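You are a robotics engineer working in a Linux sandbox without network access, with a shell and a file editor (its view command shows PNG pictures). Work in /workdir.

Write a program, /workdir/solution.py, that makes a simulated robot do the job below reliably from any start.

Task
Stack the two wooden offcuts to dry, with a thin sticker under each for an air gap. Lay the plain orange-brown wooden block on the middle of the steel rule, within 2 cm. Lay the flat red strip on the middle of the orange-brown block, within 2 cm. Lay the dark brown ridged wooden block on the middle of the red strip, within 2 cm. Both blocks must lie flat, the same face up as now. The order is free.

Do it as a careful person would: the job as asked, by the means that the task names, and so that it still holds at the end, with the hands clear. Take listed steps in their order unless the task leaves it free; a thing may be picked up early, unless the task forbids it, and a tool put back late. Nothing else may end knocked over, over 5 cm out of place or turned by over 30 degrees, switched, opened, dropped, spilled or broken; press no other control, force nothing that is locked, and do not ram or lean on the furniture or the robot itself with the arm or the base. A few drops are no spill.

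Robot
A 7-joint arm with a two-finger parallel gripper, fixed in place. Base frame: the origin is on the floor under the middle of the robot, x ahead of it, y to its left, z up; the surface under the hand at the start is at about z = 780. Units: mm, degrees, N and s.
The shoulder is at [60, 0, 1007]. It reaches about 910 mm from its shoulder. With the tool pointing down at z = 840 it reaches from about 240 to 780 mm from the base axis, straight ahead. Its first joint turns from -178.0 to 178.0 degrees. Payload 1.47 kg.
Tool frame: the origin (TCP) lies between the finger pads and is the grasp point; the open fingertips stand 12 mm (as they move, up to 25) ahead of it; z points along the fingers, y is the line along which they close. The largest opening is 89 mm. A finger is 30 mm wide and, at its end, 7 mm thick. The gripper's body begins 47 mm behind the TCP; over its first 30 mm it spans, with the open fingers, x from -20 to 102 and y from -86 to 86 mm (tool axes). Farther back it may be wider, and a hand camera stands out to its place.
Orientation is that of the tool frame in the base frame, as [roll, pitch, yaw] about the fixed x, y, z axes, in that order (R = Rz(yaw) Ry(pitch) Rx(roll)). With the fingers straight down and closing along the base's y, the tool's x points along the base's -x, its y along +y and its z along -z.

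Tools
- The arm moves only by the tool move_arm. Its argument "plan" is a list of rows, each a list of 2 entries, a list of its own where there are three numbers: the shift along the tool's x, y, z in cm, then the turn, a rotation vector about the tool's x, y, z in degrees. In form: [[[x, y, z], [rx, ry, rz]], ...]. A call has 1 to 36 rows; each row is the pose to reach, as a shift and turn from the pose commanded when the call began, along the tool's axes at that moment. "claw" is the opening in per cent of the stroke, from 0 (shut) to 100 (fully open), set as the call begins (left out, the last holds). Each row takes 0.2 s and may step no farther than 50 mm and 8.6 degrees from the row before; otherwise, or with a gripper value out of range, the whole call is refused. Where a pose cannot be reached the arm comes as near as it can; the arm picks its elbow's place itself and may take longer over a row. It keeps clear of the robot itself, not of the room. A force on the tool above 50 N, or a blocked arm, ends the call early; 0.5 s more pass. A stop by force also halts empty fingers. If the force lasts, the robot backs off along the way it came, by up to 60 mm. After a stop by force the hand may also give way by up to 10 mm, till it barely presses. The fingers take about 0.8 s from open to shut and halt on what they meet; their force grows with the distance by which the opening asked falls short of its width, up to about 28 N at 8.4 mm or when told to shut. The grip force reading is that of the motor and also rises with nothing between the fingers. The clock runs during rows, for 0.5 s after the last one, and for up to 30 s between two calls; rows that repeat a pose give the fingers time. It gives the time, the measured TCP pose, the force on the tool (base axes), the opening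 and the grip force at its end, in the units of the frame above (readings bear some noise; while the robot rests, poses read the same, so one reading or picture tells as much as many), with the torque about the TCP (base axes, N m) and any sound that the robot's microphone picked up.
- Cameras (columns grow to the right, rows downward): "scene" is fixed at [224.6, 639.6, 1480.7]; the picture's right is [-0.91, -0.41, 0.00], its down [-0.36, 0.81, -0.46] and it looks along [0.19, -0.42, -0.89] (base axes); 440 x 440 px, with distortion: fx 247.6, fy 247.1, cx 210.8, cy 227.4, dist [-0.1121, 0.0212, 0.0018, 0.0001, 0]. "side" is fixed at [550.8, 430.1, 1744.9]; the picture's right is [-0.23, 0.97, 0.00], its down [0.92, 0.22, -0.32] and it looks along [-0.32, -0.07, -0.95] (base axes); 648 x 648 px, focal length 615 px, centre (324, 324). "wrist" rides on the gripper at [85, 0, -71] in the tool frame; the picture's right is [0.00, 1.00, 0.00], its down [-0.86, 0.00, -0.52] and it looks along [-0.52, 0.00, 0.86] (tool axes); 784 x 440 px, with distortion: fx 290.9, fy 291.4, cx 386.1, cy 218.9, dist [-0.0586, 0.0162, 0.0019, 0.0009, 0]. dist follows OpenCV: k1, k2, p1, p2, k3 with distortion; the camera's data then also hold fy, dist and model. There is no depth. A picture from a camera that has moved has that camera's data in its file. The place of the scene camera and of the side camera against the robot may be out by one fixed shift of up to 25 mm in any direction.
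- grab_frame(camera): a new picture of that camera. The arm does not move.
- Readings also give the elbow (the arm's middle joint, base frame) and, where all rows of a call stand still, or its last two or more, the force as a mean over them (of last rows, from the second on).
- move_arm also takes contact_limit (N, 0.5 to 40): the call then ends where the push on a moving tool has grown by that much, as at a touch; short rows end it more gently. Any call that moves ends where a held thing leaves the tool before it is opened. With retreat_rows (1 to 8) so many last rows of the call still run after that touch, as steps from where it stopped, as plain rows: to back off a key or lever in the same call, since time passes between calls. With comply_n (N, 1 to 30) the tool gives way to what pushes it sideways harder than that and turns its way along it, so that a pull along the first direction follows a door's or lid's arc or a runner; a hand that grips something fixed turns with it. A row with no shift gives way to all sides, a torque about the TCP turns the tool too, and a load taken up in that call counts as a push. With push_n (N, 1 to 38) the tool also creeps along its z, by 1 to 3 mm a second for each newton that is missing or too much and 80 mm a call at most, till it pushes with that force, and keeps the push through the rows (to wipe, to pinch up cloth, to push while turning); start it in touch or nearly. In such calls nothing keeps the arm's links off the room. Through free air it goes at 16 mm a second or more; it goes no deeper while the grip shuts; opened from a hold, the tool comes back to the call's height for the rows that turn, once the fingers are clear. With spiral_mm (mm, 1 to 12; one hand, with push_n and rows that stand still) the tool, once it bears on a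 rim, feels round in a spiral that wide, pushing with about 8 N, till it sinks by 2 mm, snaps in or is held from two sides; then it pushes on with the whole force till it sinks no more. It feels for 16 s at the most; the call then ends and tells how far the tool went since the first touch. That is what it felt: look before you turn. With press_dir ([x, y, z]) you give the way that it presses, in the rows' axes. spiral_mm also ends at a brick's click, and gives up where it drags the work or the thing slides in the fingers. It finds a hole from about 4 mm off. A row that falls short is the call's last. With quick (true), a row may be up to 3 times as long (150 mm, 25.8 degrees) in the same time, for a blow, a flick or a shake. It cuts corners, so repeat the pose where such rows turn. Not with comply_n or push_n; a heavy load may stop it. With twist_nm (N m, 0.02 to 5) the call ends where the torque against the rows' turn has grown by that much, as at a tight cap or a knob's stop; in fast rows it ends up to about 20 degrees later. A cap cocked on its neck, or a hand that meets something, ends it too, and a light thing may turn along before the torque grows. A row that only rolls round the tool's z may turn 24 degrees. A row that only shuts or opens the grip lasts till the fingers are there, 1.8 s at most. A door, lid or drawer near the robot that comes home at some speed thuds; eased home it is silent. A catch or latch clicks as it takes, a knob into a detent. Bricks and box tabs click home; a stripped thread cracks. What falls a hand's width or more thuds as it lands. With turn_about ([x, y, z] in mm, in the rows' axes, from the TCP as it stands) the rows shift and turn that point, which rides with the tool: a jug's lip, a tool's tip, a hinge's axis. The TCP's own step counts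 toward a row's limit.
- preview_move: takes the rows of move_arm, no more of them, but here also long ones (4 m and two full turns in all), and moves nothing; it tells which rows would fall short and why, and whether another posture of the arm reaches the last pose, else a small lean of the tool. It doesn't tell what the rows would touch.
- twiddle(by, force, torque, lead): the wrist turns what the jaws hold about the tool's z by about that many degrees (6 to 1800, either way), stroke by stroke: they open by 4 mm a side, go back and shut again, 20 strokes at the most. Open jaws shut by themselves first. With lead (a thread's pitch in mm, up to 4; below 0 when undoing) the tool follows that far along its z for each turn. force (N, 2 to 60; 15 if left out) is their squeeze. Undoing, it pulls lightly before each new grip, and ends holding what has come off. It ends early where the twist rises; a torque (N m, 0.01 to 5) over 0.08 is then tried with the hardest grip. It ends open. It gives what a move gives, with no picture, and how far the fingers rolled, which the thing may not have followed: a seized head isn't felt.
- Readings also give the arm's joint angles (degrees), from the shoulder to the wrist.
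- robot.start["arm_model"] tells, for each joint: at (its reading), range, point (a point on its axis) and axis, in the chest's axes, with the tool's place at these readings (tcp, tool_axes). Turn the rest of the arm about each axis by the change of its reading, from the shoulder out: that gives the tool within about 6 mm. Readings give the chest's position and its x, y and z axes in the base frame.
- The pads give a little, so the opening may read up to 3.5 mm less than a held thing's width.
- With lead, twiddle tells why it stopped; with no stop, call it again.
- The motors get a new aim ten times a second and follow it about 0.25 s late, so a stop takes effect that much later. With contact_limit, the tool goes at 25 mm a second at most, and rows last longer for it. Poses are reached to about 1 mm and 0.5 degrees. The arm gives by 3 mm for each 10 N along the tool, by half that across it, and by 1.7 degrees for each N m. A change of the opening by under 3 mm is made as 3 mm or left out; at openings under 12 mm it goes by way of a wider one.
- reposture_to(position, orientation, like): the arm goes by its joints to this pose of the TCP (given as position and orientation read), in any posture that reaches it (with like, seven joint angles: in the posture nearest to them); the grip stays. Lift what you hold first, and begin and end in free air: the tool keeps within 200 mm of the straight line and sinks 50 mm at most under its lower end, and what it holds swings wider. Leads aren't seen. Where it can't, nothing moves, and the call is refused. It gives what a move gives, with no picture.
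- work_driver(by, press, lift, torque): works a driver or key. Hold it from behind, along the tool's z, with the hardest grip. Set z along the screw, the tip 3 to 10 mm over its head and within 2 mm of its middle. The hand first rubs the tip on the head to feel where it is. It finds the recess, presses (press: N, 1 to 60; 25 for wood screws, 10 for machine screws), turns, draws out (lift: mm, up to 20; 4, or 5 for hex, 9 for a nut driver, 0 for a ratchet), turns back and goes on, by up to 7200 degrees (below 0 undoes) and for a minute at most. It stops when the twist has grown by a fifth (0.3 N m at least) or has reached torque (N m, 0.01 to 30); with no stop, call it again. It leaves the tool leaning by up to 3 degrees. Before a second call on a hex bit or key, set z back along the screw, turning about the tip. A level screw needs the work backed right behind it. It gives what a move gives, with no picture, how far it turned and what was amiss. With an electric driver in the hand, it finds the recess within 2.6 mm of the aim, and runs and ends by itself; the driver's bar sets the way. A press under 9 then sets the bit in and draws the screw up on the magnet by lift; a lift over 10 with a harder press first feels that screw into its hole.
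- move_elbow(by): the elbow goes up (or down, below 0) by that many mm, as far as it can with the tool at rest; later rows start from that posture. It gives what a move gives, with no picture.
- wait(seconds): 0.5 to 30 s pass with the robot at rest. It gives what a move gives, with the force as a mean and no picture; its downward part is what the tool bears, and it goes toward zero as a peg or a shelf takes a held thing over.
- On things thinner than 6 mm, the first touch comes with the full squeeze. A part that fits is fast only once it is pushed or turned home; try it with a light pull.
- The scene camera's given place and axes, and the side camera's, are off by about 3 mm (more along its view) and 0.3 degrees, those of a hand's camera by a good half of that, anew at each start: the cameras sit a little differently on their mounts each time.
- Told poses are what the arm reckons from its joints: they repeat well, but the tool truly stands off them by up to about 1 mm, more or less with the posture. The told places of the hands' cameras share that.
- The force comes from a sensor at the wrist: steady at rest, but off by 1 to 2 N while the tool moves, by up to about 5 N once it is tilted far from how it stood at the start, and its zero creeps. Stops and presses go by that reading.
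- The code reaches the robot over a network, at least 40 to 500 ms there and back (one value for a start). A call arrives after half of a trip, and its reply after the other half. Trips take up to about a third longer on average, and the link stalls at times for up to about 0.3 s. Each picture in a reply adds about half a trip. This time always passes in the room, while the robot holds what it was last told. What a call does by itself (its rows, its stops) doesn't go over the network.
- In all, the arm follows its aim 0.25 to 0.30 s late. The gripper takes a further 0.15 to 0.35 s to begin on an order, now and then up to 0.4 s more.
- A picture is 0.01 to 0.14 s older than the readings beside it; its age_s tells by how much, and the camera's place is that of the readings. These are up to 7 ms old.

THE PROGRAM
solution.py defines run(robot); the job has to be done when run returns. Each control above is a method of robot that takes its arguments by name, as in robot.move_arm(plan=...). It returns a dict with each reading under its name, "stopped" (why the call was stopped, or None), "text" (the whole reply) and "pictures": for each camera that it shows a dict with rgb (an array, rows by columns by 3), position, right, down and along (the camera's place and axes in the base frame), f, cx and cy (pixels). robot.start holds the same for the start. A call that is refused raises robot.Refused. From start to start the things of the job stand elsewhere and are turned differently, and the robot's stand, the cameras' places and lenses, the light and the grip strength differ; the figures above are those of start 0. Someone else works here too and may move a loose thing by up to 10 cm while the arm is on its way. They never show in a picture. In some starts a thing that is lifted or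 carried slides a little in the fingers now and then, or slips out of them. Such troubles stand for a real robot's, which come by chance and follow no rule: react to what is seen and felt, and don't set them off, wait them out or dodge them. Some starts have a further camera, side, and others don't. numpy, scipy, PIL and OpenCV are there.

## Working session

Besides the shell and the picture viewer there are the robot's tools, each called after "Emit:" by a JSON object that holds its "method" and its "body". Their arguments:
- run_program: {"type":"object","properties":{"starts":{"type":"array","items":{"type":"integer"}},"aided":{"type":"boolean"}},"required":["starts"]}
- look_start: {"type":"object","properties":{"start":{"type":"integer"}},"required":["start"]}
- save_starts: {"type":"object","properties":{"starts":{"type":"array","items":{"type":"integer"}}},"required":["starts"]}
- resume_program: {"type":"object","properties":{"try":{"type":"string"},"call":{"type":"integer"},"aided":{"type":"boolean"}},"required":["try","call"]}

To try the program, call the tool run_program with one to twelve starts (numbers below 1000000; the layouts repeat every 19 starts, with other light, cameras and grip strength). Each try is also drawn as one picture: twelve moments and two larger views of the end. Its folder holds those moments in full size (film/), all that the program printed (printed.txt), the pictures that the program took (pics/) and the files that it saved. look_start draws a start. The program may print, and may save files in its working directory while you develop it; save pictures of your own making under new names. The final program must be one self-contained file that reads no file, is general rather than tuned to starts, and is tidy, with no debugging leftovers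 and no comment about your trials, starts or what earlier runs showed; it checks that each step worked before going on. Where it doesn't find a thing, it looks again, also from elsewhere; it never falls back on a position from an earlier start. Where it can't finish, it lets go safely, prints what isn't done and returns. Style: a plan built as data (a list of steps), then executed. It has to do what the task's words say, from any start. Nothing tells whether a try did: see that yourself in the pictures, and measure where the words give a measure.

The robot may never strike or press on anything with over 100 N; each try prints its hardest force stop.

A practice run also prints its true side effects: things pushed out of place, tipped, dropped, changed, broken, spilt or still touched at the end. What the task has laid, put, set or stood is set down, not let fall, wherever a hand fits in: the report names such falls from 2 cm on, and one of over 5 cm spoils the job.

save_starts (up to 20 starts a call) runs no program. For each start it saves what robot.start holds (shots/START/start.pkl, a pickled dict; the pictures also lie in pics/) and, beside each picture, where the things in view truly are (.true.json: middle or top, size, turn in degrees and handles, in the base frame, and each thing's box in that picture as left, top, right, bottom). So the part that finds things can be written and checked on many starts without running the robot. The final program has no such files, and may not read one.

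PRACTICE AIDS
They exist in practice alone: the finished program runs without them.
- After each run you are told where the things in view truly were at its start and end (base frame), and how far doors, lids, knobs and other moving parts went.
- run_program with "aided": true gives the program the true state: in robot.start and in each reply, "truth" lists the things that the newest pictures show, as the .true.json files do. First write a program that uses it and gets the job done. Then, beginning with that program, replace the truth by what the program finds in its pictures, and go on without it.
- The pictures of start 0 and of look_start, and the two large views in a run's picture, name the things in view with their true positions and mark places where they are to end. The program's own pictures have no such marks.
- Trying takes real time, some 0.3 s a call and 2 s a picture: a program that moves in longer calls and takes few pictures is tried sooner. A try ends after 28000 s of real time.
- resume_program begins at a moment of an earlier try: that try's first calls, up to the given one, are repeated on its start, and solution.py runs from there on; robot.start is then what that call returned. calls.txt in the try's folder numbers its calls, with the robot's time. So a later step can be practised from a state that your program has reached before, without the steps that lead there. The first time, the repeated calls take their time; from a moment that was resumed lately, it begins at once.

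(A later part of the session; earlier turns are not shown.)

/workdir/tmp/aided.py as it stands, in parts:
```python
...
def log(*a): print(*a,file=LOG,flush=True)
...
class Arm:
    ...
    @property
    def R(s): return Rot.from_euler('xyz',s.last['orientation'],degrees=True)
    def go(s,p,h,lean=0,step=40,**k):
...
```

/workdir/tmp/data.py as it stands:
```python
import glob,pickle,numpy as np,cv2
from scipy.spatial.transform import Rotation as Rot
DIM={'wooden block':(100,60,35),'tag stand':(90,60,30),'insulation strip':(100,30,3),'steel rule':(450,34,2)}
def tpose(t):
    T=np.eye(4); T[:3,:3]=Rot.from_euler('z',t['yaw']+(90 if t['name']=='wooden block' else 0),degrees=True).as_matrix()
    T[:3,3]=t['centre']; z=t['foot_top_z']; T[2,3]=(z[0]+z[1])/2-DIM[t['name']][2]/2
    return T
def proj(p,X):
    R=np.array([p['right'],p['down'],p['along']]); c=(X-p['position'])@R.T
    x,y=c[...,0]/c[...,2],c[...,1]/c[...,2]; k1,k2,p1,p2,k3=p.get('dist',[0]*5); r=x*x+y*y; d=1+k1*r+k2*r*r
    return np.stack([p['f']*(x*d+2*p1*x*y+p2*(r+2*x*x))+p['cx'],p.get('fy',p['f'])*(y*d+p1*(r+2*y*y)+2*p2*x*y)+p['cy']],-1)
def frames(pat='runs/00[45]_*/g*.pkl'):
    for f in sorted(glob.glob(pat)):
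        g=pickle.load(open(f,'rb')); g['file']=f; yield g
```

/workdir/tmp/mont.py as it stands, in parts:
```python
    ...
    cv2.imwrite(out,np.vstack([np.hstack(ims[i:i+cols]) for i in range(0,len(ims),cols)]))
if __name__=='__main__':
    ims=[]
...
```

```bash
cd /workdir; grep -c 'out of reach' runs/006_start14/log.txt; mkdir -p src; cat > src/a_head.py <<'EOF'
"""Stack two wooden offcuts on thin stickers: rule, plain block, red strip, ridged block.

The wrist camera finds each thing by fitting a model of it to the picture. Every pick and
every set-down ends by touch, and every layer is looked at again before the next one follows.
Units are mm and degrees; poses are 4 x 4 matrices in the base frame.
"""
import itertools
from collections import namedtuple

import cv2
import numpy as np
from scipy.spatial.transform import Rotation

BENCH_Z = 780.0
SHOULDER = np.array([60.0, 0.0, 1007.0])
UP = np.array([0.0, 0.0, 1.0])


# ---------------------------------------------------------------- geometry

def frame(position=(0, 0, 0), roll=0.0, pitch=0.0, yaw=0.0):
    pose = np.eye(4)
    pose[:3, :3] = Rotation.from_euler("xyz", [roll, pitch, yaw], degrees=True).as_matrix()
    pose[:3, 3] = position
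    return pose


def shifted(pose, by):
    """The pose moved by a vector given in the base frame."""
    return frame(by) @ pose


def carried(pose, points):
    return np.asarray(points, float) @ pose[:3, :3].T + pose[:3, 3]


def direction(heading):
    return np.array([np.cos(np.radians(heading)), np.sin(np.radians(heading)), 0.0])


def heading_of(pose):
    return np.degrees(np.arctan2(pose[1, 0], pose[0, 0]))


def tilt_of(pose):
    return np.degrees(np.arccos(min(1.0, abs(pose[2, 2]))))


def azimuth(point):
    return np.degrees(np.arctan2(point[1] - SHOULDER[1], point[0] - SHOULDER[0]))


def wrap(angle, period=360.0):
    return (angle + period / 2) % period - period / 2


def apart(a, b):
    """Level distance between the origins of two poses."""
    return float(np.linalg.norm(a[:2, 3] - b[:2, 3]))


def ramp(value, zero, one):
    return np.clip((value - zero) / (one - zero), 0.0, 1.0)


def box(x, y, z):
    """The eight corners of a box with these three ranges."""
    return np.array(list(itertools.product(x, y, z)), float)


def outline(points):
    """The convex footprint of some points, seen from above."""
    return cv2.convexHull(np.float32(np.asarray(points)[:, :2]))[:, 0].astype(float)


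def gap(a, b):
    """The room between two convex footprints; below zero where they overlap."""
    sides = np.vstack([a - np.roll(a, 1, axis=0), b - np.roll(b, 1, axis=0)])
    sides = sides[np.linalg.norm(sides, axis=1) > 1e-3]
    normals = sides[:, ::-1] * [1, -1] / np.linalg.norm(sides, axis=1)[:, None]
    on_a, on_b = a @ normals.T, b @ normals.T
    return float(np.maximum(on_a.min(0) - on_b.max(0), on_b.min(0) - on_a.max(0)).max())


# ---------------------------------------------------------------- the things

class Thing:
    """A cross-section in y and z, drawn out along x. The origin is the middle of the underside."""

    def __init__(self, name, length, section, boxes, colour):
        self.name, self.length, self.colour = name, length, colour
        self.width = 2 * max(y for y, _ in section)
        self.height = max(z for _, z in section)
        self.thin = self.height < 6
        ends = (-length / 2, length / 2)
        self.boxes = [box(ends, y, z) for y, z in boxes]
        self.corners = box(ends, (-self.width / 2, self.width / 2), (0, self.height))
        self.edge_points, self.edge_tangents, self.edge_faces = self._edge_samples(section)
        self.inner_points = np.array([
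            [x, y, z] for (y0, y1), (z0, z1) in boxes
            for x in np.linspace(3 - length / 2, length / 2 - 3, 9)
            for y in np.linspace(y0 + 3, y1 - 3, 2 + int((y1 - y0) / 20))
            for z in ((z1,) if z1 - z0 < 10 else (z0 + 3, z1))])

    def _edge_samples(self, section):
        """Points along all edges, with each edge's direction and the normals of its two faces."""
        half = np.array([self.length / 2, 0, 0])
        ring = np.array([[0, y, z] for y, z in section], float)
        sides = np.roll(ring, -1, axis=0) - ring
        normals = np.cross(sides, [1, 0, 0]) / np.linalg.norm(sides, axis=1)[:, None]
        edges = []
        for i, corner in enumerate(ring):
            edges.append((corner - half, corner + half, normals[i - 1], normals[i]))
            for end in (-half, half):
                edges.append((corner + end, corner + sides[i] + end, normals[i], end / half[0]))
        samples = []
        for a, b, *faces in edges:
            size = np.linalg.norm(b - a)
            count = min(60, int(size / 3.5))
            samples += [(a + (b - a) * (k + 1) / (count + 1), (b - a) / size, faces)
                        for k in range(count if size > 8 else 0)]
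        return [np.array(column) for column in zip(*samples)]

    def visible_edges(self, eye):
        """The edge samples seen from a point in the thing's frame, and which are on a contour."""
        rays = eye - self.edge_points
        facing = np.einsum("nkj,nj->nk", self.edge_faces, rays) > 0
        seen = facing.all(axis=1) & (not self.thin) | (facing[:, 0] != facing[:, 1])
        rays = np.where(np.abs(rays) < 1e-6, 1e-6, rays)
        for corners in self.boxes:
            near = (corners.min(0) + 0.3 - self.edge_points) / rays
            far = (corners.max(0) - 0.3 - self.edge_points) / rays
            enters, leaves = np.minimum(near, far).max(1), np.maximum(near, far).min(1)
            seen &= ~((enters < leaves) & (leaves > 0))
        return seen, ~facing.all(axis=1)

    def footprint(self, pose):
        return outline(carried(pose, self.corners))

    def bottom(self, pose):
        return carried(pose, self.corners)[:, 2].min()

    def top(self, pose):
        return carried(pose, self.corners)[:, 2].max()


def slab(name, length, width, height, colour):
    y = width / 2
    return Thing(name, length, [(-y, 0), (y, 0), (y, height), (-y, height)],
                 [((-y, y), (0, height))], colour)


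# Hue ranges (red is 0, yellow 60) that the middle of a thing lies in, and its least saturation.
Colour = namedtuple("Colour", "low high saturation")

RULE = slab("steel rule", 450, 34, 2, None)
BLOCK = slab("orange-brown block", 100, 60, 35, Colour(23, 36, 0.16))
STRIP = slab("red strip", 100, 30, 3, Colour(-8, 8, 0.25))
RIDGED = Thing("dark ridged block", 90,
               [(-30, 0), (30, 0), (30, 30), (18, 30), (18, 6), (-18, 6), (-18, 30), (-30, 30)],
               [((-30, 30), (0, 6)), ((-30, -18), (0, 30)), ((18, 30), (0, 30))],
               Colour(14, 24, 0.10))
THINGS = (RULE, BLOCK, STRIP, RIDGED)


# ---------------------------------------------------------------- the gripper

def tip_reach(opening):
    """How far the fingertips stand ahead of the TCP; the linkage lengthens as it shuts."""
    return float(np.interp(opening, [0, 18, 31, 40, 49, 62, 76, 89],
                           [24.3, 25.1, 24.7, 23.8, 22.8, 20.6, 16.7, 12.1]))


def finger_parts(opening):
    """Boxes round the tip, the blade and the knuckle of both fingers, in the tool frame."""
    tip, inner = tip_reach(opening), opening / 2
    return [box((-wide, wide), (side * inner, side * (inner + thick)), (tip - back, tip - front))
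            for side in (-1, 1)
            for wide, thick, front, back in ((15, 8, 0, 9), (15, 14, 9, 40), (19, 42, 40, 80))]
EOF
cat > src/b_vision.py <<'EOF'


# ---------------------------------------------------------------- seeing

# How far a fit may move a pose: shifts along and turns about the thing's x, y and z.
ON_A_PLANE = (60, 60, 0, 0, 0, 30)
IN_THE_FINGERS = (15, 2, 10, 0, 2, 0)
ANYHOW = (60, 60, 30, 15, 25, 30)

# support: the share of the model's edges found in the picture; shown: the share in view.
Sighting = namedtuple("Sighting", "pose support shown")


class View:
    """One picture of the wrist camera, with the colour maps that the searches need."""

    def __init__(self, picture, hand, opening):
        self.eye = np.array(picture["position"], float)
        self.axes = np.array([picture[key] for key in ("right", "down", "along")], float)
        self.focal = np.array([picture["f"], picture.get("fy", picture["f"])], float)
        self.centre = np.array([picture["cx"], picture["cy"]], float)
        self.dist = np.array(picture.get("dist", np.zeros(5)), float)
        self.fingers = [carried(hand, part) for part in finger_parts(opening)]

        rgb = cv2.GaussianBlur(np.float32(picture["rgb"]), (0, 0), 0.8)
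        self.size = rgb.shape[:2]
        peak = rgb.max(axis=2)
        greys = rgb[(peak - rgb.min(axis=2) < 0.25 * peak) & (peak > 25) & (peak < 230)]
        if len(greys) > 1000:
            rgb /= np.median(greys / greys.mean(axis=1, keepdims=True), axis=0)
        red, green, blue = cv2.split(rgb)
        light = rgb.mean(axis=2)
        chroma = cv2.merge([red - (green + blue) / 2, 0.866 * (green - blue)])
        self.features = np.dstack([np.log(light + 12), 1.5 * chroma / (light[..., None] + 25)])
        smooth = cv2.GaussianBlur(chroma, (0, 0), 1.5)
        self.hue = np.degrees(np.arctan2(smooth[..., 1], smooth[..., 0]))
        self.saturation = np.linalg.norm(chroma, axis=2) / (peak + 10)

    def project(self, points):
        local = (points - self.eye) @ self.axes.T
        x, y = (np.clip(local[..., i] / np.maximum(local[..., 2], 1.0), -2, 2) for i in (0, 1))
        k1, k2, p1, p2, k3 = self.dist
        r2 = x * x + y * y
        scale = 1 + r2 * (k1 + r2 * (k2 + r2 * k3))
        return np.stack([x * scale + 2 * p1 * x * y + p2 * (r2 + 2 * x * x),
                         y * scale + p1 * (r2 + 2 * y * y) + 2 * p2 * x * y],
                        axis=-1) * self.focal + self.centre

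    def on_plane(self, pixels, z):
        """Where the rays of these pixels meet a level plane; rays near the horizon are left out."""
        flat = cv2.undistortPoints(((pixels - self.centre) / self.focal)[:, None], np.eye(3),
                                   self.dist)[:, 0]
        rays = np.column_stack([flat, np.ones(len(flat))]) @ self.axes
        rays = rays[rays[:, 2] < -0.3]
        return self.eye + rays * ((z - self.eye[2]) / rays[:, 2:])

    def sample(self, image, pixels):
        """Interpolated values of a map at pixels of any array shape; zero outside the picture."""
        grid = np.float32(pixels).reshape(len(pixels), -1, 2)
        values = cv2.remap(image, grid, None, cv2.INTER_LINEAR)
        return values.reshape(pixels.shape[:-1] + image.shape[2:])

    def covered(self, solids):
        """The mask of the picture that some convex solids cover."""
        mask = np.zeros(self.size, np.uint8)
        for corners in solids:
            between = (corners[:, None] + corners[None]).reshape(-1, 3) / 2
            between = between[(between - self.eye) @ self.axes[2] > 10]
            if len(between):
                hull = cv2.convexHull(np.int32(np.round(self.project(between) * 8)))
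                cv2.fillConvexPoly(mask, hull, 1, shift=3)
        return mask

    def clear_of(self, solids):
        """The mask of the picture that neither the fingers nor these solids hide."""
        hidden = cv2.dilate(self.covered(self.fingers + solids), np.ones((5, 5), np.uint8))
        clear = np.float32(1 - hidden)
        clear[:3] = clear[-3:] = clear[:, :3] = clear[:, -3:] = 0
        return clear

    def likeness(self, thing, slack):
        """How well each pixel suits a thing's colour, with so much slack on its hue."""
        if thing.colour is None:
            return np.float32(ramp(self.saturation, 0.25, 0.15))
        low, high, saturation = thing.colour
        return np.float32(ramp(self.hue, low - slack, low) * ramp(self.hue, high + slack, high)
                          * ramp(self.saturation, 0.5 * saturation, saturation))


class Finder:
    """Finds one thing in one view, past the solids that may hide it."""

    def __init__(self, view, thing, hiders=()):
        self.view, self.thing = view, thing
        self.clear = view.clear_of(list(hiders))
        self.like = view.likeness(thing, slack=10)

    def _match_edges(self, pose, reach):
        """For each edge sample in view, the best picture edge within reach across it."""
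        view, thing = self.view, self.thing
        seen, contour = thing.visible_edges(carried(np.linalg.inv(pose), view.eye))
        points, contour = thing.edge_points[seen], contour[seen]
        pixels = view.project(carried(pose, points))
        along = view.project(carried(pose, points + thing.edge_tangents[seen])) - pixels
        along /= np.linalg.norm(along, axis=1, keepdims=True) + 1e-9
        across = along[:, ::-1] * [1, -1]
        body = np.float32(view.covered([carried(pose, part) for part in thing.boxes]))
        ahead, behind = (view.sample(body, pixels + side * 2.5 * across) > 0.5 for side in (1, -1))
        across[ahead & ~behind] *= -1
        contour &= ahead != behind
        usable = (view.sample(self.clear, pixels) > 0.9) & (ahead | behind)

        offsets = np.arange(-reach - 3, reach + 3.1, 0.5)
        lines = pixels[:, None] + offsets[:, None] * across[:, None]
        profile = sum(view.sample(view.features, lines + k * along[:, None]) for k in (-2, 0, 2)) / 3
        like = view.sample(self.like, lines)
        change = (profile[:, :-4] - profile[:, 4:])[:, 4:-4]
        step = np.linalg.norm(change, axis=2)
        inside, outside = like[:, :-12], like[:, 12:]
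        if thing.colour is None:
            suits = inside * np.where(change[..., 0] > 0, 1.0, 0.5)
        else:
            suits = np.where(contour[:, None], inside * (1 - 0.4 * outside), np.minimum(inside, outside))
        peaks = step >= cv2.dilate(step, np.ones((1, 5), np.uint8))
        peaks[:, [0, -1]] = False
        offsets = offsets[6:-6]
        worth = peaks * ramp(step, 0.03, 0.10) * suits * (view.sample(self.clear, lines)[:, 6:-6] > 0.9)
        best = np.argmax(worth * (1 + 0.3 * ramp(step, 0, 0.5)) * (1 - 0.3 * (offsets / reach) ** 2), axis=1)
        worth = worth[np.arange(len(best)), best]
        targets = pixels + offsets[best, None] * across
        return points[usable], across[usable], targets[usable], worth[usable], usable.mean()

    def fit(self, guess, freedom, reaches=(12, 8, 5, 3, 3)):
        """Pull the model's edges onto the picture's, moving it only in the free directions."""
        free = np.flatnonzero(freedom)
        spread = np.array(freedom, float)[free]

        def pose_at(values):
            move = np.zeros(6)
            move[free] = values
            return guess @ frame(move[:3], *move[3:])

        values = np.zeros(len(free))
        for reach in reaches:
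            points, across, targets, worth, shown = self._match_edges(pose_at(values), reach)
            if worth.sum() < 8:
                return Sighting(guess, 0.0, shown)

            def misses(trial):
                return ((targets - self.view.project(carried(pose_at(trial), points))) * across).sum(1)

            miss = misses(values)
            slope = np.column_stack([(miss - misses(values + 0.1 * unit)) / 0.1
                                     for unit in np.eye(len(free))])
            move = np.zeros(len(free))
            for scale in (reach, reach / 2, reach / 3, reach / 3):
                weight = worth / (1 + ((miss - slope @ move) / scale) ** 2) ** 2 / 4
                move = np.linalg.solve(slope.T * weight @ slope + np.diag(spread ** -2),
                                       slope.T * weight @ miss - values / spread ** 2)
            values = values + move
        return self._rate(pose_at(values))

    def _rate(self, pose):
        """How much of the model the picture bears out; nothing where the colour is another."""
        view, thing = self.view, self.thing
        scale = view.focal[0] / np.linalg.norm(pose[:3, 3] - view.eye)
        points, _, _, worth, shown = self._match_edges(pose, np.ceil(2 * (1.2 + 0.8 * scale)) / 2)
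        pixels = view.project(carried(pose, thing.inner_points))
        pixels = np.int32(pixels[view.sample(self.clear, pixels) > 0.9])
        if len(points) < 10 or len(pixels) < 3:
            return Sighting(pose, 0.0, shown)
        support = ramp(worth, 0, 0.5).mean()
        support *= ramp(self.like[pixels[:, 1], pixels[:, 0]].mean(), 0.4, 0.75)
        if thing.colour:
            hue = np.median(view.hue[pixels[:, 1], pixels[:, 0]])
            support *= ramp(hue, thing.colour.low - 4, thing.colour.low)
            support *= ramp(hue, thing.colour.high + 4, thing.colour.high)
        else:
            ends = np.abs(points[:, 0]) > thing.length / 2 - 0.1
            support *= ramp(ramp(worth[ends], 0, 0.5).sum() / max(ends.sum(), 7), 0.2, 0.7)
        return Sighting(pose, float(support), float(shown))

    def search(self, z, centre, radius):
        """Sightings of the thing lying level at a height, within a circle; the best first."""
        propose = self._coloured_patches if self.thing.colour else self._long_bands
        sightings = [self.fit(guess, ON_A_PLANE) for guess in propose(z, centre[:2], radius)]
        return sorted(sightings, key=lambda s: -s.support * min(s.shown + 0.5, 1.2))

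    def _coloured_patches(self, z, centre, radius):
        """Poses that cover as much of the thing's colour as they can, a few for each patch."""
        view, thing = self.view, self.thing
        like = view.likeness(thing, slack=4)
        gain = cv2.GaussianBlur((2 * like - 1) * self.clear, (0, 0), 1.5)
        mask = cv2.morphologyEx(np.uint8(like * self.clear > 0.5), cv2.MORPH_OPEN, np.ones((3, 3)))
        count, labels = cv2.connectedComponents(cv2.dilate(mask, np.ones((7, 7))))
        yaws = np.arange(0, 180, 7.5)
        turned = np.array([carried(frame(yaw=yaw), thing.inner_points) for yaw in yaws])
        for label in range(1, count):
            pixels = np.argwhere((labels == label) & (mask > 0))[::2, ::-1]
            if len(pixels) < 60:
                continue
            spots = np.unique(np.round(view.on_plane(pixels, z + thing.height / 2)[:, :2] / 5), axis=0) * 5
            if len(spots) < 25:
                continue
            spots = spots[np.linalg.norm(spots - centre, axis=1) < radius]
            spots = spots[::1 + len(spots) // 700]
            if not len(spots):
                continue
            places = np.column_stack([spots, np.full(len(spots), z)])
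            scores = view.sample(gain, view.project(places[:, None, None] + turned)).mean(axis=2)
            for _ in range(4):
                i, k = np.unravel_index(np.argmax(scores), scores.shape)
                if scores[i, k] < 0.1:
                    break
                yield frame(places[i], yaw=yaws[k])
                near = np.linalg.norm(spots - spots[i], axis=1) < 11
                scores[np.ix_(near, np.abs(wrap(yaws - yaws[k], 180)) < 20)] = -1

    def _long_bands(self, z, centre, radius, cell=2.0):
        """Poses where a view from above shows an even, brighter band of the thing's size."""
        view, thing = self.view, self.thing
        n = int((radius + thing.length / 2 + 20) / cell)
        ticks = np.arange(-n, n + 1) * cell
        xs, ys = np.meshgrid(ticks + centre[0], ticks + centre[1])
        pixels = view.project(np.dstack([xs, ys, np.full_like(xs, z + thing.height)]))
        plan = view.sample(np.dstack([view.features[..., 0], self.clear, self.like]), pixels)
        length, side = int(thing.length / cell) | 1, round(thing.width / 2 / cell)

        def at(image, down=0, right=0):
            return np.roll(image, (-down, -right), axis=(0, 1))

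        found = []
        for yaw in np.arange(0, 180, 1.5):
            turn = cv2.getRotationMatrix2D((n, n), yaw, 1.0)
            light, clear, like = cv2.split(cv2.warpAffine(plan, turn, plan.shape[1::-1]))
            rows, columns = cv2.blur(light, (7, 2)), cv2.blur(light, (2, 11))
            left, right = (at(rows, s * (side - 2)) - at(rows, s * (side + 2)) for s in (-1, 1))
            uneven = np.abs(at(rows, -2) - at(rows, -4)) + np.abs(at(rows, 2) - at(rows, 4))
            band = ramp(np.minimum(left, right), 0, 0.15) * ramp(uneven, 0.6, 0.3) * like
            clear = np.float32(clear > 0.9)
            band = (band - 0.35) * at(clear, side + 2) * at(clear, -side - 2)
            score = cv2.blur(band, (length, 1), borderType=cv2.BORDER_CONSTANT)
            for s in (-1, 1):
                inner, outer = s * (length // 2 - 2), s * (length // 2 + 2)
                end = ramp(at(columns, 0, inner) - at(columns, 0, outer), 0, 0.15) - 0.5
                score += 0.12 * end * at(clear, 0, inner) * at(clear, 0, outer)
            row, column = np.unravel_index(np.argmax(score), score.shape)
            place = carried(frame((*centre, z), yaw=yaw), [ticks[column], ticks[row], 0])
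            found.append((score[row, column], frame(place, yaw=yaw)))
        return [pose for score, pose in sorted(found, key=lambda f: -f[0])[:5] if score > 0.05]
EOF
cat > tmp/ev.py <<'EOF'
import sys,time; sys.path.insert(0,'tmp')
from data import *
exec(open('src/a_head.py').read()+open('src/b_vision.py').read())
NM={'wooden block':BLOCK,'tag stand':RIDGED,'insulation strip':STRIP,'steel rule':RULE}
def mk(g):
    hand=frame(g['position'],*g['orientation']); return View(g['pic'],hand,g['width']),{NM[n]:tpose(t) for n,t in g['truth'].items()}
def hiders(th,W): return [carried(p,b) for o,p in W.items() if o is not th and o.top(p)>th.bottom(W[th])+3.6 for b in o.boxes]
def err(s,T):
    d=(np.linalg.inv(T)@s.pose)[:3,3]; return d,wrap(heading_of(s.pose)-heading_of(T),180)
def draw(g,items,v):
    im=g['pic']['rgb'][:,:,::-1].copy()
    for th,p,c in items:
        seen,_=th.visible_edges(carried(np.linalg.inv(p),v.eye))
        for u in v.project(carried(p,th.edge_points[seen])): cv2.circle(im,(int(round(u[0])),int(round(u[1]))),1,c,-1)
    return im
if __name__=='__main__':
  import collections; S=collections.defaultdict(list); t0=time.time()
  for g in frames(sys.argv[2] if len(sys.argv)>2 else 'runs/00[45]_*/g*.pkl'):
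    k,*n=g['tag'].split(' '); n=' '.join(n)
    if k not in sys.argv[1].split(','): continue
    v,W=mk(g)
    jobs={'survey':list(THINGS),'rule':[RULE],'end':list(THINGS)}.get(k) or {'hover':[NM[n]],'lost':[NM[n]],'held':[NM[n]],'laid':[NM[n],THINGS[THINGS.index(NM[n])-1]],'support':[THINGS[THINGS.index(NM[n])-1]],'above':[NM[n],THINGS[THINGS.index(NM[n])-1]]}[k]
    for th in jobs:
        T=W[th]; t=time.time()
        inhand=k in('held','above') and th is NM[n]
        if k in('held','above','support') and g['width']<NM[n].width-4: continue
        f=Finder(v,th,[] if k=='survey' or inhand else hiders(th,W)); tr=f._rate(T)
        if inhand: r=[f.fit(T@frame((3,0,7)),IN_THE_FINGERS,(24,16,12,8,5,3))]
        elif k=='survey': r=f.search(780,v.on_plane(np.array([[386.,150]]),780)[0],400 if th is RULE else 700)
        else: r=f.search(T[2,3],T[:3,3]+[20,-20,0],130)
        s=r[0] if r else Sighting(np.eye(4),0,0); d,a=err(s,T); ok=np.linalg.norm(d)<5 and abs(a)<3
        wrong=max([x.support for x in r if np.linalg.norm(err(x,T)[0])>8 and x.shown>.3],default=0)
        S[k,th.name].append([ok,*np.abs(d),abs(a),s.support,s.shown,wrong,time.time()-t])
        if (not ok and (tr.shown>.4 or s.support>.5)) or (ok and s.support<.65) or wrong>.6: print(g['file'][9:],g['tag'],th.name,d.round(1),round(a,1),'sup %.2f shown %.2f | truth %.2f %.2f wrong %.2f'%(s.support,s.shown,tr.support,tr.shown,wrong))
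  np.set_printoptions(precision=2,suppress=True,linewidth=200)
  for k,x in sorted(S.items()):
    x=np.array(x); o=x[x[:,0]>0]
    if len(o): print(k,len(o),'/',len(x),'err max',o[:,1:5].max(0),'sup min/med %.2f %.2f shown min %.2f wrong max %.2f t %.2f'%(o[:,5].min(),np.median(o[:,5]),o[:,6].min(),x[:,7].max(),x[:,8].mean()))
EOF
python3 tmp/ev.py survey,rule,hover
```

```text
17
start0/g000.pkl survey orange-brown block [-560.1 -108.2    0. ] 90.0 sup 0.66 shown 0.98 | truth 0.00 0.08 wrong 0.66
start0/g002.pkl rule steel rule [-0.7  0.8  0. ] -0.6 sup 1.00 shown 1.00 | truth 0.84 1.00 wrong 0.76
start0/g003.pkl hover wooden block orange-brown block [-0.9  0.8  0. ] -0.2 sup 1.00 shown 1.00 | truth 0.92 1.00 wrong 0.61
start0/g008.pkl hover insulation strip red strip [0.8 0.6 0. ] 0.3 sup 1.00 shown 1.00 | truth 0.96 1.00 wrong 0.72
start11/g001.pkl survey orange-brown block [-2.5 -1.6  0. ] 0.4 sup 0.80 shown 1.00 | truth 0.67 1.00 wrong 0.70
start11/g003.pkl hover wooden block orange-brown block [-1.8  0.1  0. ] -0.2 sup 0.98 shown 1.00 | truth 0.63 1.00 wrong 0.61
start11/g008.pkl hover insulation strip red strip [ 0.1 -0.7  0. ] -0.1 sup 1.00 shown 1.00 | truth 1.00 1.00 wrong 0.69
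start11/g013.pkl hover tag stand dark ridged block [-0.7  0.4  0. ] 0.1 sup 0.91 shown 0.91 | truth 0.96 0.92 wrong 0.63
start16/g000.pkl survey red strip [ 3.1 -0.9  0. ] -0.1 sup 0.89 shown 1.00 | truth 0.89 1.00 wrong 0.60
start16/g001.pkl survey steel rule [-0.3  0.6  0. ] -0.3 sup 0.56 shown 1.00 | truth 0.53 1.00 wrong 0.00
start16/g002.pkl rule steel rule [1.5 0.8 0. ] -0.3 sup 0.56 shown 1.00 | truth 0.51 1.00 wrong 0.40
start16/g003.pkl hover wooden block orange-brown block [2.4 1.  0. ] -0.0 sup 0.57 shown 1.00 | truth 0.81 1.00 wrong 0.36
start16/g008.pkl hover insulation strip red strip [ 0.5 -0.7  0. ] 0.2 sup 0.61 shown 1.00 | truth 0.99 1.00 wrong 0.39
start4/g000.pkl survey steel rule [0.7 0.3 0. ] -0.5 sup 0.56 shown 1.00 | truth 0.55 1.00 wrong 0.00
start4/g000.pkl survey orange-brown block [52.6  1.1  0. ] 2.1 sup 0.60 shown 0.42 | truth 0.38 0.62 wrong 0.60
start4/g000.pkl survey red strip [1.4 0.6 0. ] -0.1 sup 1.00 shown 1.00 | truth 0.94 1.00 wrong 0.64
start4/g001.pkl survey steel rule [-1.5  0.2  0. ] -0.5 sup 0.56 shown 1.00 | truth 0.96 1.00 wrong 0.00
start4/g001.pkl survey red strip [ 0.9 -2.5  0. ] 0.5 sup 1.00 shown 1.00 | truth 0.72 1.00 wrong 0.67
start4/g002.pkl rule steel rule [-243.     2.4    0. ] -0.5 sup 0.70 shown 0.75 | truth 0.23 1.00 wrong 0.70
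start4/g015.pkl hover tag stand dark ridged block [-0.1  0.6  0. ] 0.5 sup 0.83 shown 0.95 | truth 0.89 0.95 wrong 0.62
start1/g000.pkl survey steel rule [-1.8  0.6  0. ] -0.4 sup 0.56 shown 1.00 | truth 0.99 1.00 wrong 0.24
start1/g000.pkl survey red strip [ 0.6 -2.9  0. ] -0.8 sup 1.00 shown 1.00 | truth 0.81 1.00 wrong 0.93
start1/g002.pkl rule steel rule [0.3 1.9 0. ] -0.4 sup 1.00 shown 1.00 | truth 0.63 0.99 wrong 0.71
start1/g008.pkl hover insulation strip red strip [ 0.9 -0.6  0. ] -0.1 sup 1.00 shown 1.00 | truth 1.00 1.00 wrong 0.70
start10/g001.pkl survey red strip [ 3.1 -1.9  0. ] 0.0 sup 1.00 shown 1.00 | truth 0.61 1.00 wrong 0.64
start10/g010.pkl hover insulation strip red strip [ 1.5 -0.5  0. ] 0.0 sup 1.00 shown 1.00 | truth 0.93 1.00 wrong 0.72
start10/g011.pkl hover insulation strip red strip [ 1.5 -0.4  0. ] 0.1 sup 1.00 shown 1.00 | truth 0.97 1.00 wrong 0.72
start10/g013.pkl hover insulation strip red strip [1.5 0.1 0. ] 0.2 sup 1.00 shown 1.00 | truth 0.89 1.00 wrong 0.72
start10/g018.pkl hover insulation strip red strip [-0.2 -0.7  0. ] -0.1 sup 1.00 shown 1.00 | truth 1.00 1.00 wrong 0.69
start12/g002.pkl rule steel rule [-1.3  0.   0. ] -0.3 sup 0.56 shown 1.00 | truth 1.00 1.00 wrong 0.00
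start12/g010.pkl hover insulation strip red strip [ 0.4 -0.3  0. ] 0.3 sup 1.00 shown 1.00 | truth 1.00 1.00 wrong 0.69
start12/g014.pkl hover insulation strip red strip [-0.8  0.1  0. ] 0.0 sup 1.00 shown 1.00 | truth 1.00 1.00 wrong 0.67
start12/g018.pkl hover insulation strip red strip [-0.9 -0.4  0. ] 0.3 sup 1.00 shown 1.00 | truth 1.00 1.00 wrong 0.69
start13/g000.pkl survey red strip [3.1 1.1 0. ] 0.2 sup 1.00 shown 1.00 | truth 0.82 1.00 wrong 0.67
start13/g008.pkl hover insulation strip red strip [ 2.1 -0.2  0. ] -0.1 sup 1.00 shown 1.00 | truth 0.89 1.00 wrong 0.70
start14/g000.pkl survey orange-brown block [-6.3 -3.5  0. ] 0.1 sup 0.83 shown 0.99 | truth 0.12 0.92 wrong 0.62
start14/g001.pkl survey red strip [2.8 6.1 0. ] 0.6 sup 1.00 shown 0.61 | truth 0.00 0.56 wrong 0.91
start14/g001.pkl survey dark ridged block [0.2 5.3 0. ] -0.4 sup 0.89 shown 1.00 | truth 0.40 1.00 wrong 0.43
start14/g002.pkl rule steel rule [4.3 1.7 0. ] -0.3 sup 0.97 shown 1.00 | truth 0.18 1.00 wrong 0.77
start14/g008.pkl hover insulation strip red strip [ 1.4 -0.5  0. ] 0.0 sup 1.00 shown 1.00 | truth 0.89 1.00 wrong 0.70
start14/g012.pkl hover insulation strip red strip [ 4.  -0.2  0. ] -0.4 sup 0.91 shown 1.00 | truth 0.88 1.00 wrong 0.70
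start2/g000.pkl survey steel rule [-7.   1.7  0. ] -0.5 sup 0.98 shown 1.00 | truth 0.44 1.00 wrong 0.13
start2/g000.pkl survey orange-brown block [ 8.1 -2.4  0. ] -1.5 sup 0.77 shown 1.00 | truth 0.20 1.00 wrong 0.77
start2/g000.pkl survey red strip [ 2.5 -0.7  0. ] -0.6 sup 0.93 shown 1.00 | truth 0.89 1.00 wrong 0.67
start2/g001.pkl survey dark ridged block [-0.7 -0.2  0. ] -0.9 sup 0.96 shown 0.85 | truth 0.93 0.85 wrong 0.70
start2/g002.pkl rule steel rule [-198.4    4.5    0. ] -0.5 sup 0.80 shown 0.71 | truth 0.28 1.00 wrong 0.80
start3/g001.pkl survey red strip [-3.4  1.   0. ] 0.3 sup 1.00 shown 1.00 | truth 0.76 1.00 wrong 0.63
start3/g003.pkl hover wooden block orange-brown block [0.  1.1 0. ] 0.0 sup 1.00 shown 0.87 | truth 0.86 0.87 wrong 0.68
start3/g008.pkl hover insulation strip red strip [-1.5  0.5  0. ] -0.0 sup 1.00 shown 1.00 | truth 0.89 1.00 wrong 0.72
start3/g012.pkl hover insulation strip red strip [-1.2  0.4  0. ] 0.1 sup 1.00 shown 1.00 | truth 1.00 1.00 wrong 0.70
start5/g002.pkl rule steel rule [-3.   2.7  0. ] -0.1 sup 0.56 shown 1.00 | truth 0.18 1.00 wrong 0.33
start5/g008.pkl hover insulation strip red strip [ 2.1 -0.1  0. ] 0.8 sup 1.00 shown 1.00 | truth 0.89 1.00 wrong 0.72
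start6/g000.pkl survey steel rule [-1.7 -0.4  0. ] -0.3 sup 0.56 shown 0.96 | truth 1.00 0.95 wrong 0.00
start6/g000.pkl survey red strip [1.2 7.6 0. ] 0.1 sup 1.00 shown 1.00 | truth 0.16 1.00 wrong 0.00
start6/g001.pkl survey dark ridged block [-3.3  9.1  0. ] -0.7 sup 0.82 shown 0.96 | truth 0.51 0.94 wrong 0.82
start6/g003.pkl hover wooden block orange-brown block [-3.2  2.5  0. ] -0.3 sup 0.75 shown 1.00 | truth 0.44 1.00 wrong 0.62
start6/g008.pkl hover insulation strip red strip [-2.7  0.5  0. ] -0.0 sup 0.90 shown 1.00 | truth 0.89 1.00 wrong 0.69
start7/g001.pkl survey red strip [-3.5  6.   0. ] 4.1 sup 0.92 shown 0.35 | truth 0.18 0.31 wrong 0.63
start7/g001.pkl survey dark ridged block [-2.7  4.6  0. ] -1.8 sup 0.93 shown 0.59 | truth 0.50 0.56 wrong 0.00
start7/g002.pkl rule steel rule [-3.1 -0.2  0. ] -0.3 sup 0.56 shown 1.00 | truth 0.67 1.00 wrong 0.00
start7/g009.pkl hover insulation strip red strip [-0.3  1.6  0. ] 0.2 sup 1.00 shown 1.00 | truth 0.63 1.00 wrong 0.72
start7/g014.pkl hover tag stand dark ridged block [-2.   1.8  0. ] 0.0 sup 0.86 shown 1.00 | truth 0.58 1.00 wrong 0.64
start8/g000.pkl survey steel rule [-3.5  3.7  0. ] 0.0 sup 1.00 shown 0.49 | truth 0.00 0.50 wrong 0.00
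start8/g001.pkl survey red strip [-5.3 -2.2  0. ] -0.1 sup 1.00 shown 1.00 | truth 0.69 1.00 wrong 0.64
start8/g005.pkl hover wooden block orange-brown block [-3.  -0.5  0. ] -0.4 sup 0.99 shown 1.00 | truth 0.47 1.00 wrong 0.62
start8/g010.pkl hover insulation strip red strip [-4.2 -2.4  0. ] -0.2 sup 1.00 shown 1.00 | truth 0.14 1.00 wrong 0.69
start9/g000.pkl survey steel rule [3.3 0.7 0. ] -0.4 sup 0.55 shown 0.78 | truth 0.52 0.78 wrong 0.00
start9/g000.pkl survey red strip [-0.4 -2.   0. ] -0.1 sup 1.00 shown 0.79 | truth 0.98 0.81 wrong 0.81
start9/g002.pkl rule steel rule [-2.5 -0.8  0. ] -0.5 sup 0.55 shown 1.00 | truth 0.00 1.00 wrong 0.00
start9/g008.pkl hover insulation strip red strip [0.6 0.1 0. ] -0.1 sup 0.52 shown 1.00 | truth 0.56 1.00 wrong 0.47
start9/g012.pkl hover insulation strip red strip [18.7  2.5  0. ] 4.3 sup 0.77 shown 0.57 | truth 0.37 0.71 wrong 0.78
('hover', 'dark ridged block') 17 / 17 err max [3.79 2.13 0.   0.48] sup min/med 0.83 0.90 shown min 0.91 wrong max 0.64 t 0.48
('hover', 'orange-brown block') 21 / 21 err max [3.78 2.46 0.   1.75] sup min/med 0.57 0.99 shown min 0.87 wrong max 0.68 t 0.43
('hover', 'red strip') 24 / 25 err max [4.17 2.42 0.   1.15] sup min/med 0.52 1.00 shown min 1.00 wrong max 0.78 t 0.18
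('rule', 'steel rule') 14 / 16 err max [4.32 4.2  0.   0.58] sup min/med 0.55 0.99 shown min 1.00 wrong max 0.80 t 2.09
('survey', 'dark ridged block') 28 / 32 err max [4.3  3.72 0.   0.88] sup min/med 0.80 0.91 shown min 0.62 wrong max 0.82 t 0.70
('survey', 'orange-brown block') 25 / 32 err max [4.36 3.62 0.   1.32] sup min/med 0.70 0.87 shown min 0.45 wrong max 0.77 t 0.60
('survey', 'red strip') 23 / 32 err max [4.26 3.86 0.   1.28] sup min/med 0.71 1.00 shown min 0.75 wrong max 0.93 t 0.15
('survey', 'steel rule') 30 / 32 err max [3.54 3.92 0.   0.66] sup min/med 0.55 1.00 shown min 0.42 wrong max 0.59 t 5.20
```

```bash
cd /workdir; python3 - <<'EOF'
s=open('src/b_vision.py').read()
old=s[s.index("        body = np.float32(view.covered"):s.index("        offsets = np.arange(-reach - 3")]
new='''        outward = view.project(carried(pose, points + thing.edge_faces[seen].sum(axis=1))) - pixels
        across[(across * outward).sum(axis=1) < 0] *= -1
        if len(thing.boxes) > 1:
            body = np.float32(view.covered([carried(pose, part) for part in thing.boxes]))
            contour &= view.sample(body, pixels + 4 * across) < 0.5
        usable = view.sample(self.clear, pixels) > 0.9

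'''
s=s.replace(old,new)
old=s[s.index("        support = ramp(worth, 0, 0.5).mean()"):s.index("        return Sighting(pose, float(support), float(shown))")]
new='''        at_end = np.abs(points[:, 0]) > thing.length / 2 - 0.1
        ends, sides = ([ramp(worth[part], 0, 0.5).mean() for part in (group & (value < 0), group & (value >= 0))
                        if part.sum() >= 4]
                       for group, value in ((at_end, points[:, 0]), (~at_end, points[:, 1])))
        if not ends or not sides:
            return Sighting(pose, 0.0, shown)
        support = 0.7 * np.mean(ends + sides) + 0.3 * min(ends + sides)
        support *= ramp(self.like[pixels[:, 1], pixels[:, 0]].mean(), 0.4, 0.8)
        if thing.colour:
            hue = np.median(view.hue[pixels[:, 1], pixels[:, 0]])
            support *= ramp(hue, thing.colour.low - 4, thing.colour.low)
            support *= ramp(hue, thing.colour.high + 4, thing.colour.high)
'''
s=s.replace(old,new)
open('src/b_vision.py','w').write(s)
s=open('tmp/ev.py').read()
s=s.replace("ok=np.linalg.norm(d)<5 and","ok=np.linalg.norm(d)<(12 if k=='survey' else 6) and").replace("[0])>8 and","[0])>13 and")
open('tmp/ev.py','w').write(s)
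EOF
python3 tmp/ev.py survey,rule,hover > tmp/e1.txt & python3 tmp/ev.py held,support,above,laid,end,lost > tmp/e2.txt; wait; cat tmp/e1.txt; tail -22 tmp/e2.txt; wc -l tmp/e2.txt
```

```text
start0/g002.pkl rule steel rule [-0.7  0.8  0. ] -0.6 sup 1.00 shown 1.00 | truth 0.85 1.00 wrong 0.77
start16/g000.pkl survey red strip [ 3.1 -0.9  0. ] -0.1 sup 0.52 shown 1.00 | truth 0.52 1.00 wrong 0.00
start16/g001.pkl survey steel rule [-0.3  0.6  0. ] -0.3 sup 0.52 shown 1.00 | truth 0.50 1.00 wrong 0.00
start16/g001.pkl survey red strip [ 2.8 -1.1  0. ] 0.4 sup 0.48 shown 1.00 | truth 0.52 1.00 wrong 0.24
start16/g002.pkl rule steel rule [-195.4    1.9    0. ] -0.2 sup 0.59 shown 0.84 | truth 0.49 1.00 wrong 0.59
start16/g003.pkl hover wooden block orange-brown block [2.4 1.  0. ] -0.0 sup 0.39 shown 1.00 | truth 0.52 1.00 wrong 0.20
start16/g008.pkl hover insulation strip red strip [ 0.5 -0.7  0. ] 0.2 sup 0.52 shown 1.00 | truth 0.98 1.00 wrong 0.14
start4/g000.pkl survey steel rule [0.7 0.3 0. ] -0.5 sup 0.52 shown 1.00 | truth 0.52 1.00 wrong 0.00
start4/g000.pkl survey orange-brown block [52.6  1.1  0. ] 2.1 sup 0.57 shown 0.42 | truth 0.26 0.62 wrong 0.57
start4/g001.pkl survey steel rule [-1.5  0.2  0. ] -0.5 sup 0.53 shown 1.00 | truth 0.74 1.00 wrong 0.00
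start4/g002.pkl rule steel rule [-243.2    2.7    0. ] -0.6 sup 0.72 shown 0.75 | truth 0.44 1.00 wrong 0.72
start4/g010.pkl hover insulation strip red strip [ 0.5 -0.3  0. ] -0.3 sup 0.52 shown 1.00 | truth 1.00 1.00 wrong 0.20
start1/g000.pkl survey steel rule [-1.8  0.6  0. ] -0.4 sup 0.52 shown 1.00 | truth 0.98 1.00 wrong 0.47
start1/g002.pkl rule steel rule [0.3 1.9 0. ] -0.4 sup 1.00 shown 1.00 | truth 0.68 0.99 wrong 0.76
start12/g000.pkl survey steel rule [-1.8  0.3  0. ] -0.2 sup 0.64 shown 0.95 | truth 0.99 0.95 wrong 0.00
start12/g002.pkl rule steel rule [-1.3  0.   0. ] -0.3 sup 0.52 shown 1.00 | truth 1.00 1.00 wrong 0.00
start13/g002.pkl rule steel rule [-1.1  1.5  0. ] -0.1 sup 1.00 shown 1.00 | truth 0.94 1.00 wrong 0.61
start14/g000.pkl survey orange-brown block [-6.3 -3.5  0. ] 0.1 sup 0.81 shown 0.99 | truth 0.06 0.92 wrong 0.62
start14/g002.pkl rule steel rule [-202.8    3.     0. ] -0.4 sup 0.82 shown 0.82 | truth 0.39 1.00 wrong 0.82
start14/g003.pkl hover wooden block orange-brown block [ 0.1 -0.4  0. ] 0.5 sup 0.47 shown 1.00 | truth 0.46 1.00 wrong 0.00
start14/g012.pkl hover insulation strip red strip [ 4.  -0.2  0. ] -0.4 sup 0.61 shown 1.00 | truth 0.52 1.00 wrong 0.26
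start2/g002.pkl rule steel rule [-198.5    4.4    0. ] -0.5 sup 0.77 shown 0.71 | truth 0.34 1.00 wrong 0.77
start2/g008.pkl hover insulation strip red strip [2.4 1.3 0. ] 1.2 sup 0.45 shown 1.00 | truth 0.35 1.00 wrong 0.23
start5/g001.pkl survey steel rule [-2.4  2.5  0. ] -0.1 sup 0.91 shown 0.99 | truth 0.49 0.98 wrong 0.61
start5/g002.pkl rule steel rule [-3.   2.7  0. ] -0.1 sup 0.52 shown 1.00 | truth 0.27 1.00 wrong 0.48
start6/g000.pkl survey steel rule [-1.7 -0.4  0. ] -0.3 sup 0.52 shown 0.96 | truth 1.00 0.95 wrong 0.00
start6/g003.pkl hover wooden block orange-brown block [-3.2  2.5  0. ] -0.3 sup 0.46 shown 1.00 | truth 0.44 1.00 wrong 0.00
start6/g008.pkl hover insulation strip red strip [-2.7  0.5  0. ] -0.0 sup 0.58 shown 1.00 | truth 0.52 1.00 wrong 0.31
start7/g001.pkl survey red strip [-3.5  6.   0. ] 4.1 sup 0.91 shown 0.35 | truth 0.23 0.31 wrong 0.73
start7/g002.pkl rule steel rule [-3.1 -0.2  0. ] -0.3 sup 0.52 shown 1.00 | truth 0.58 1.00 wrong 0.00
start9/g000.pkl survey steel rule [3.3 0.7 0. ] -0.4 sup 0.52 shown 0.78 | truth 0.50 0.78 wrong 0.00
start9/g001.pkl survey red strip [1.6 0.7 0. ] -1.2 sup 0.44 shown 1.00 | truth 0.52 1.00 wrong 0.20
start9/g002.pkl rule steel rule [-2.5 -0.8  0. ] -0.5 sup 0.52 shown 1.00 | truth 0.35 1.00 wrong 0.00
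start9/g008.pkl hover insulation strip red strip [0.6 0.1 0. ] -0.1 sup 0.36 shown 1.00 | truth 0.44 1.00 wrong 0.21
start9/g012.pkl hover insulation strip red strip [20.3 -0.7  0. ] -4.4 sup 0.71 shown 0.54 | truth 0.18 0.71 wrong 0.71
('hover', 'dark ridged block') 17 / 17 err max [3.79 2.13 0.   0.48] sup min/med 0.66 0.88 shown min 0.91 wrong max 0.36 t 0.51
('hover', 'orange-brown block') 21 / 21 err max [3.78 2.46 0.   1.75] sup min/med 0.39 0.99 shown min 0.87 wrong max 0.49 t 0.45
('hover', 'red strip') 24 / 25 err max [4.17 2.42 0.   1.15] sup min/med 0.36 1.00 shown min 1.00 wrong max 0.71 t 0.18
('rule', 'steel rule') 12 / 16 err max [3.07 4.2  0.   0.58] sup min/med 0.52 1.00 shown min 1.00 wrong max 0.82 t 2.17
('survey', 'dark ridged block') 31 / 32 err max [4.29 9.08 0.   2.05] sup min/med 0.73 0.83 shown min 0.60 wrong max 0.45 t 0.77
('survey', 'orange-brown block') 27 / 32 err max [8.05 3.62 0.   1.5 ] sup min/med 0.68 0.81 shown min 0.45 wrong max 0.62 t 0.61
('survey', 'red strip') 26 / 32 err max [5.27 7.59 0.   2.2 ] sup min/med 0.44 1.00 shown min 0.61 wrong max 0.73 t 0.16
('survey', 'steel rule') 32 / 32 err max [7.01 3.92 0.   0.66] sup min/med 0.52 1.00 shown min 0.42 wrong max 0.61 t 5.84
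start9/g014.pkl support insulation strip orange-brown block [ 1.6 -1.6  0. ] 0.2 sup 0.51 shown 0.83 | truth 0.54 0.89 wrong 0.27
start9/g015.pkl above insulation strip red strip [3. 0. 7.] 0.0 sup 0.00 shown 0.50 | truth 0.00 0.51 wrong 0.00
start9/g015.pkl above insulation strip orange-brown block [23.4  7.4  0. ] 90.0 sup 0.46 shown 0.63 | truth 0.33 0.70 wrong 0.46
start9/g016.pkl laid insulation strip orange-brown block [20.3  0.4  0. ] 1.4 sup 0.23 shown 0.77 | truth 0.36 0.77 wrong 0.23
start9/g019.pkl support tag stand red strip [-1.6  0.9  0. ] -0.5 sup 0.54 shown 0.71 | truth 0.56 0.72 wrong 0.28
('above', 'dark ridged block') 15 / 16 err max [3.48 2.2  4.8  0.  ] sup min/med 0.81 0.90 shown min 0.87 wrong max 0.00 t 0.10
('above', 'orange-brown block') 15 / 32 err max [4.48 2.39 3.16 0.  ] sup min/med 0.33 0.93 shown min 0.75 wrong max 0.96 t 0.22
('above', 'red strip') 14 / 32 err max [3.38 1.61 3.99 0.  ] sup min/med 0.93 0.99 shown min 0.61 wrong max 0.00 t 0.04
('above', 'steel rule') 9 / 16 err max [5.01 4.22 0.   0.62] sup min/med 0.52 0.66 shown min 0.72 wrong max 0.93 t 2.21
('end', 'dark ridged block') 16 / 16 err max [3.71 3.83 0.   0.79] sup min/med 0.79 0.91 shown min 1.00 wrong max 0.33 t 0.58
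('end', 'steel rule') 13 / 16 err max [3.78 2.49 0.   0.51] sup min/med 0.98 1.00 shown min 0.63 wrong max 0.86 t 2.23
('held', 'dark ridged block') 16 / 16 err max [4.08 2.29 4.51 0.  ] sup min/med 0.87 0.91 shown min 0.87 wrong max 0.00 t 0.09
('held', 'orange-brown block') 15 / 16 err max [4.41 1.74 5.14 0.  ] sup min/med 0.76 0.88 shown min 0.75 wrong max 0.00 t 0.06
('held', 'red strip') 22 / 23 err max [3.83 2.24 5.11 0.  ] sup min/med 0.88 1.00 shown min 0.61 wrong max 0.00 t 0.05
('laid', 'dark ridged block') 16 / 16 err max [4.5  2.42 0.   0.97] sup min/med 0.72 0.87 shown min 1.00 wrong max 0.58 t 0.57
('laid', 'orange-brown block') 16 / 32 err max [4.08 2.54 0.   0.64] sup min/med 0.51 1.00 shown min 0.97 wrong max 0.31 t 0.47
('laid', 'red strip') 16 / 32 err max [3.43 2.37 0.   0.53] sup min/med 0.52 1.00 shown min 1.00 wrong max 0.32 t 0.11
('laid', 'steel rule') 15 / 16 err max [4.34 4.2  0.   0.59] sup min/med 0.52 0.69 shown min 0.75 wrong max 0.60 t 2.18
('lost', 'red strip') 6 / 7 err max [2.95 1.8  0.   0.4 ] sup min/med 1.00 1.00 shown min 1.00 wrong max 0.73 t 0.17
('support', 'orange-brown block') 17 / 17 err max [3.66 4.71 0.   2.64] sup min/med 0.37 0.59 shown min 0.83 wrong max 0.30 t 0.46
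('support', 'red strip') 16 / 16 err max [2.58 3.17 0.   0.46] sup min/med 0.45 0.88 shown min 0.69 wrong max 0.34 t 0.19
('support', 'steel rule') 1 / 16 err max [2.84 1.32 0.   0.3 ] sup min/med 0.53 0.53 shown min 0.99 wrong max 0.90 t 2.28
131 tmp/e2.txt
```

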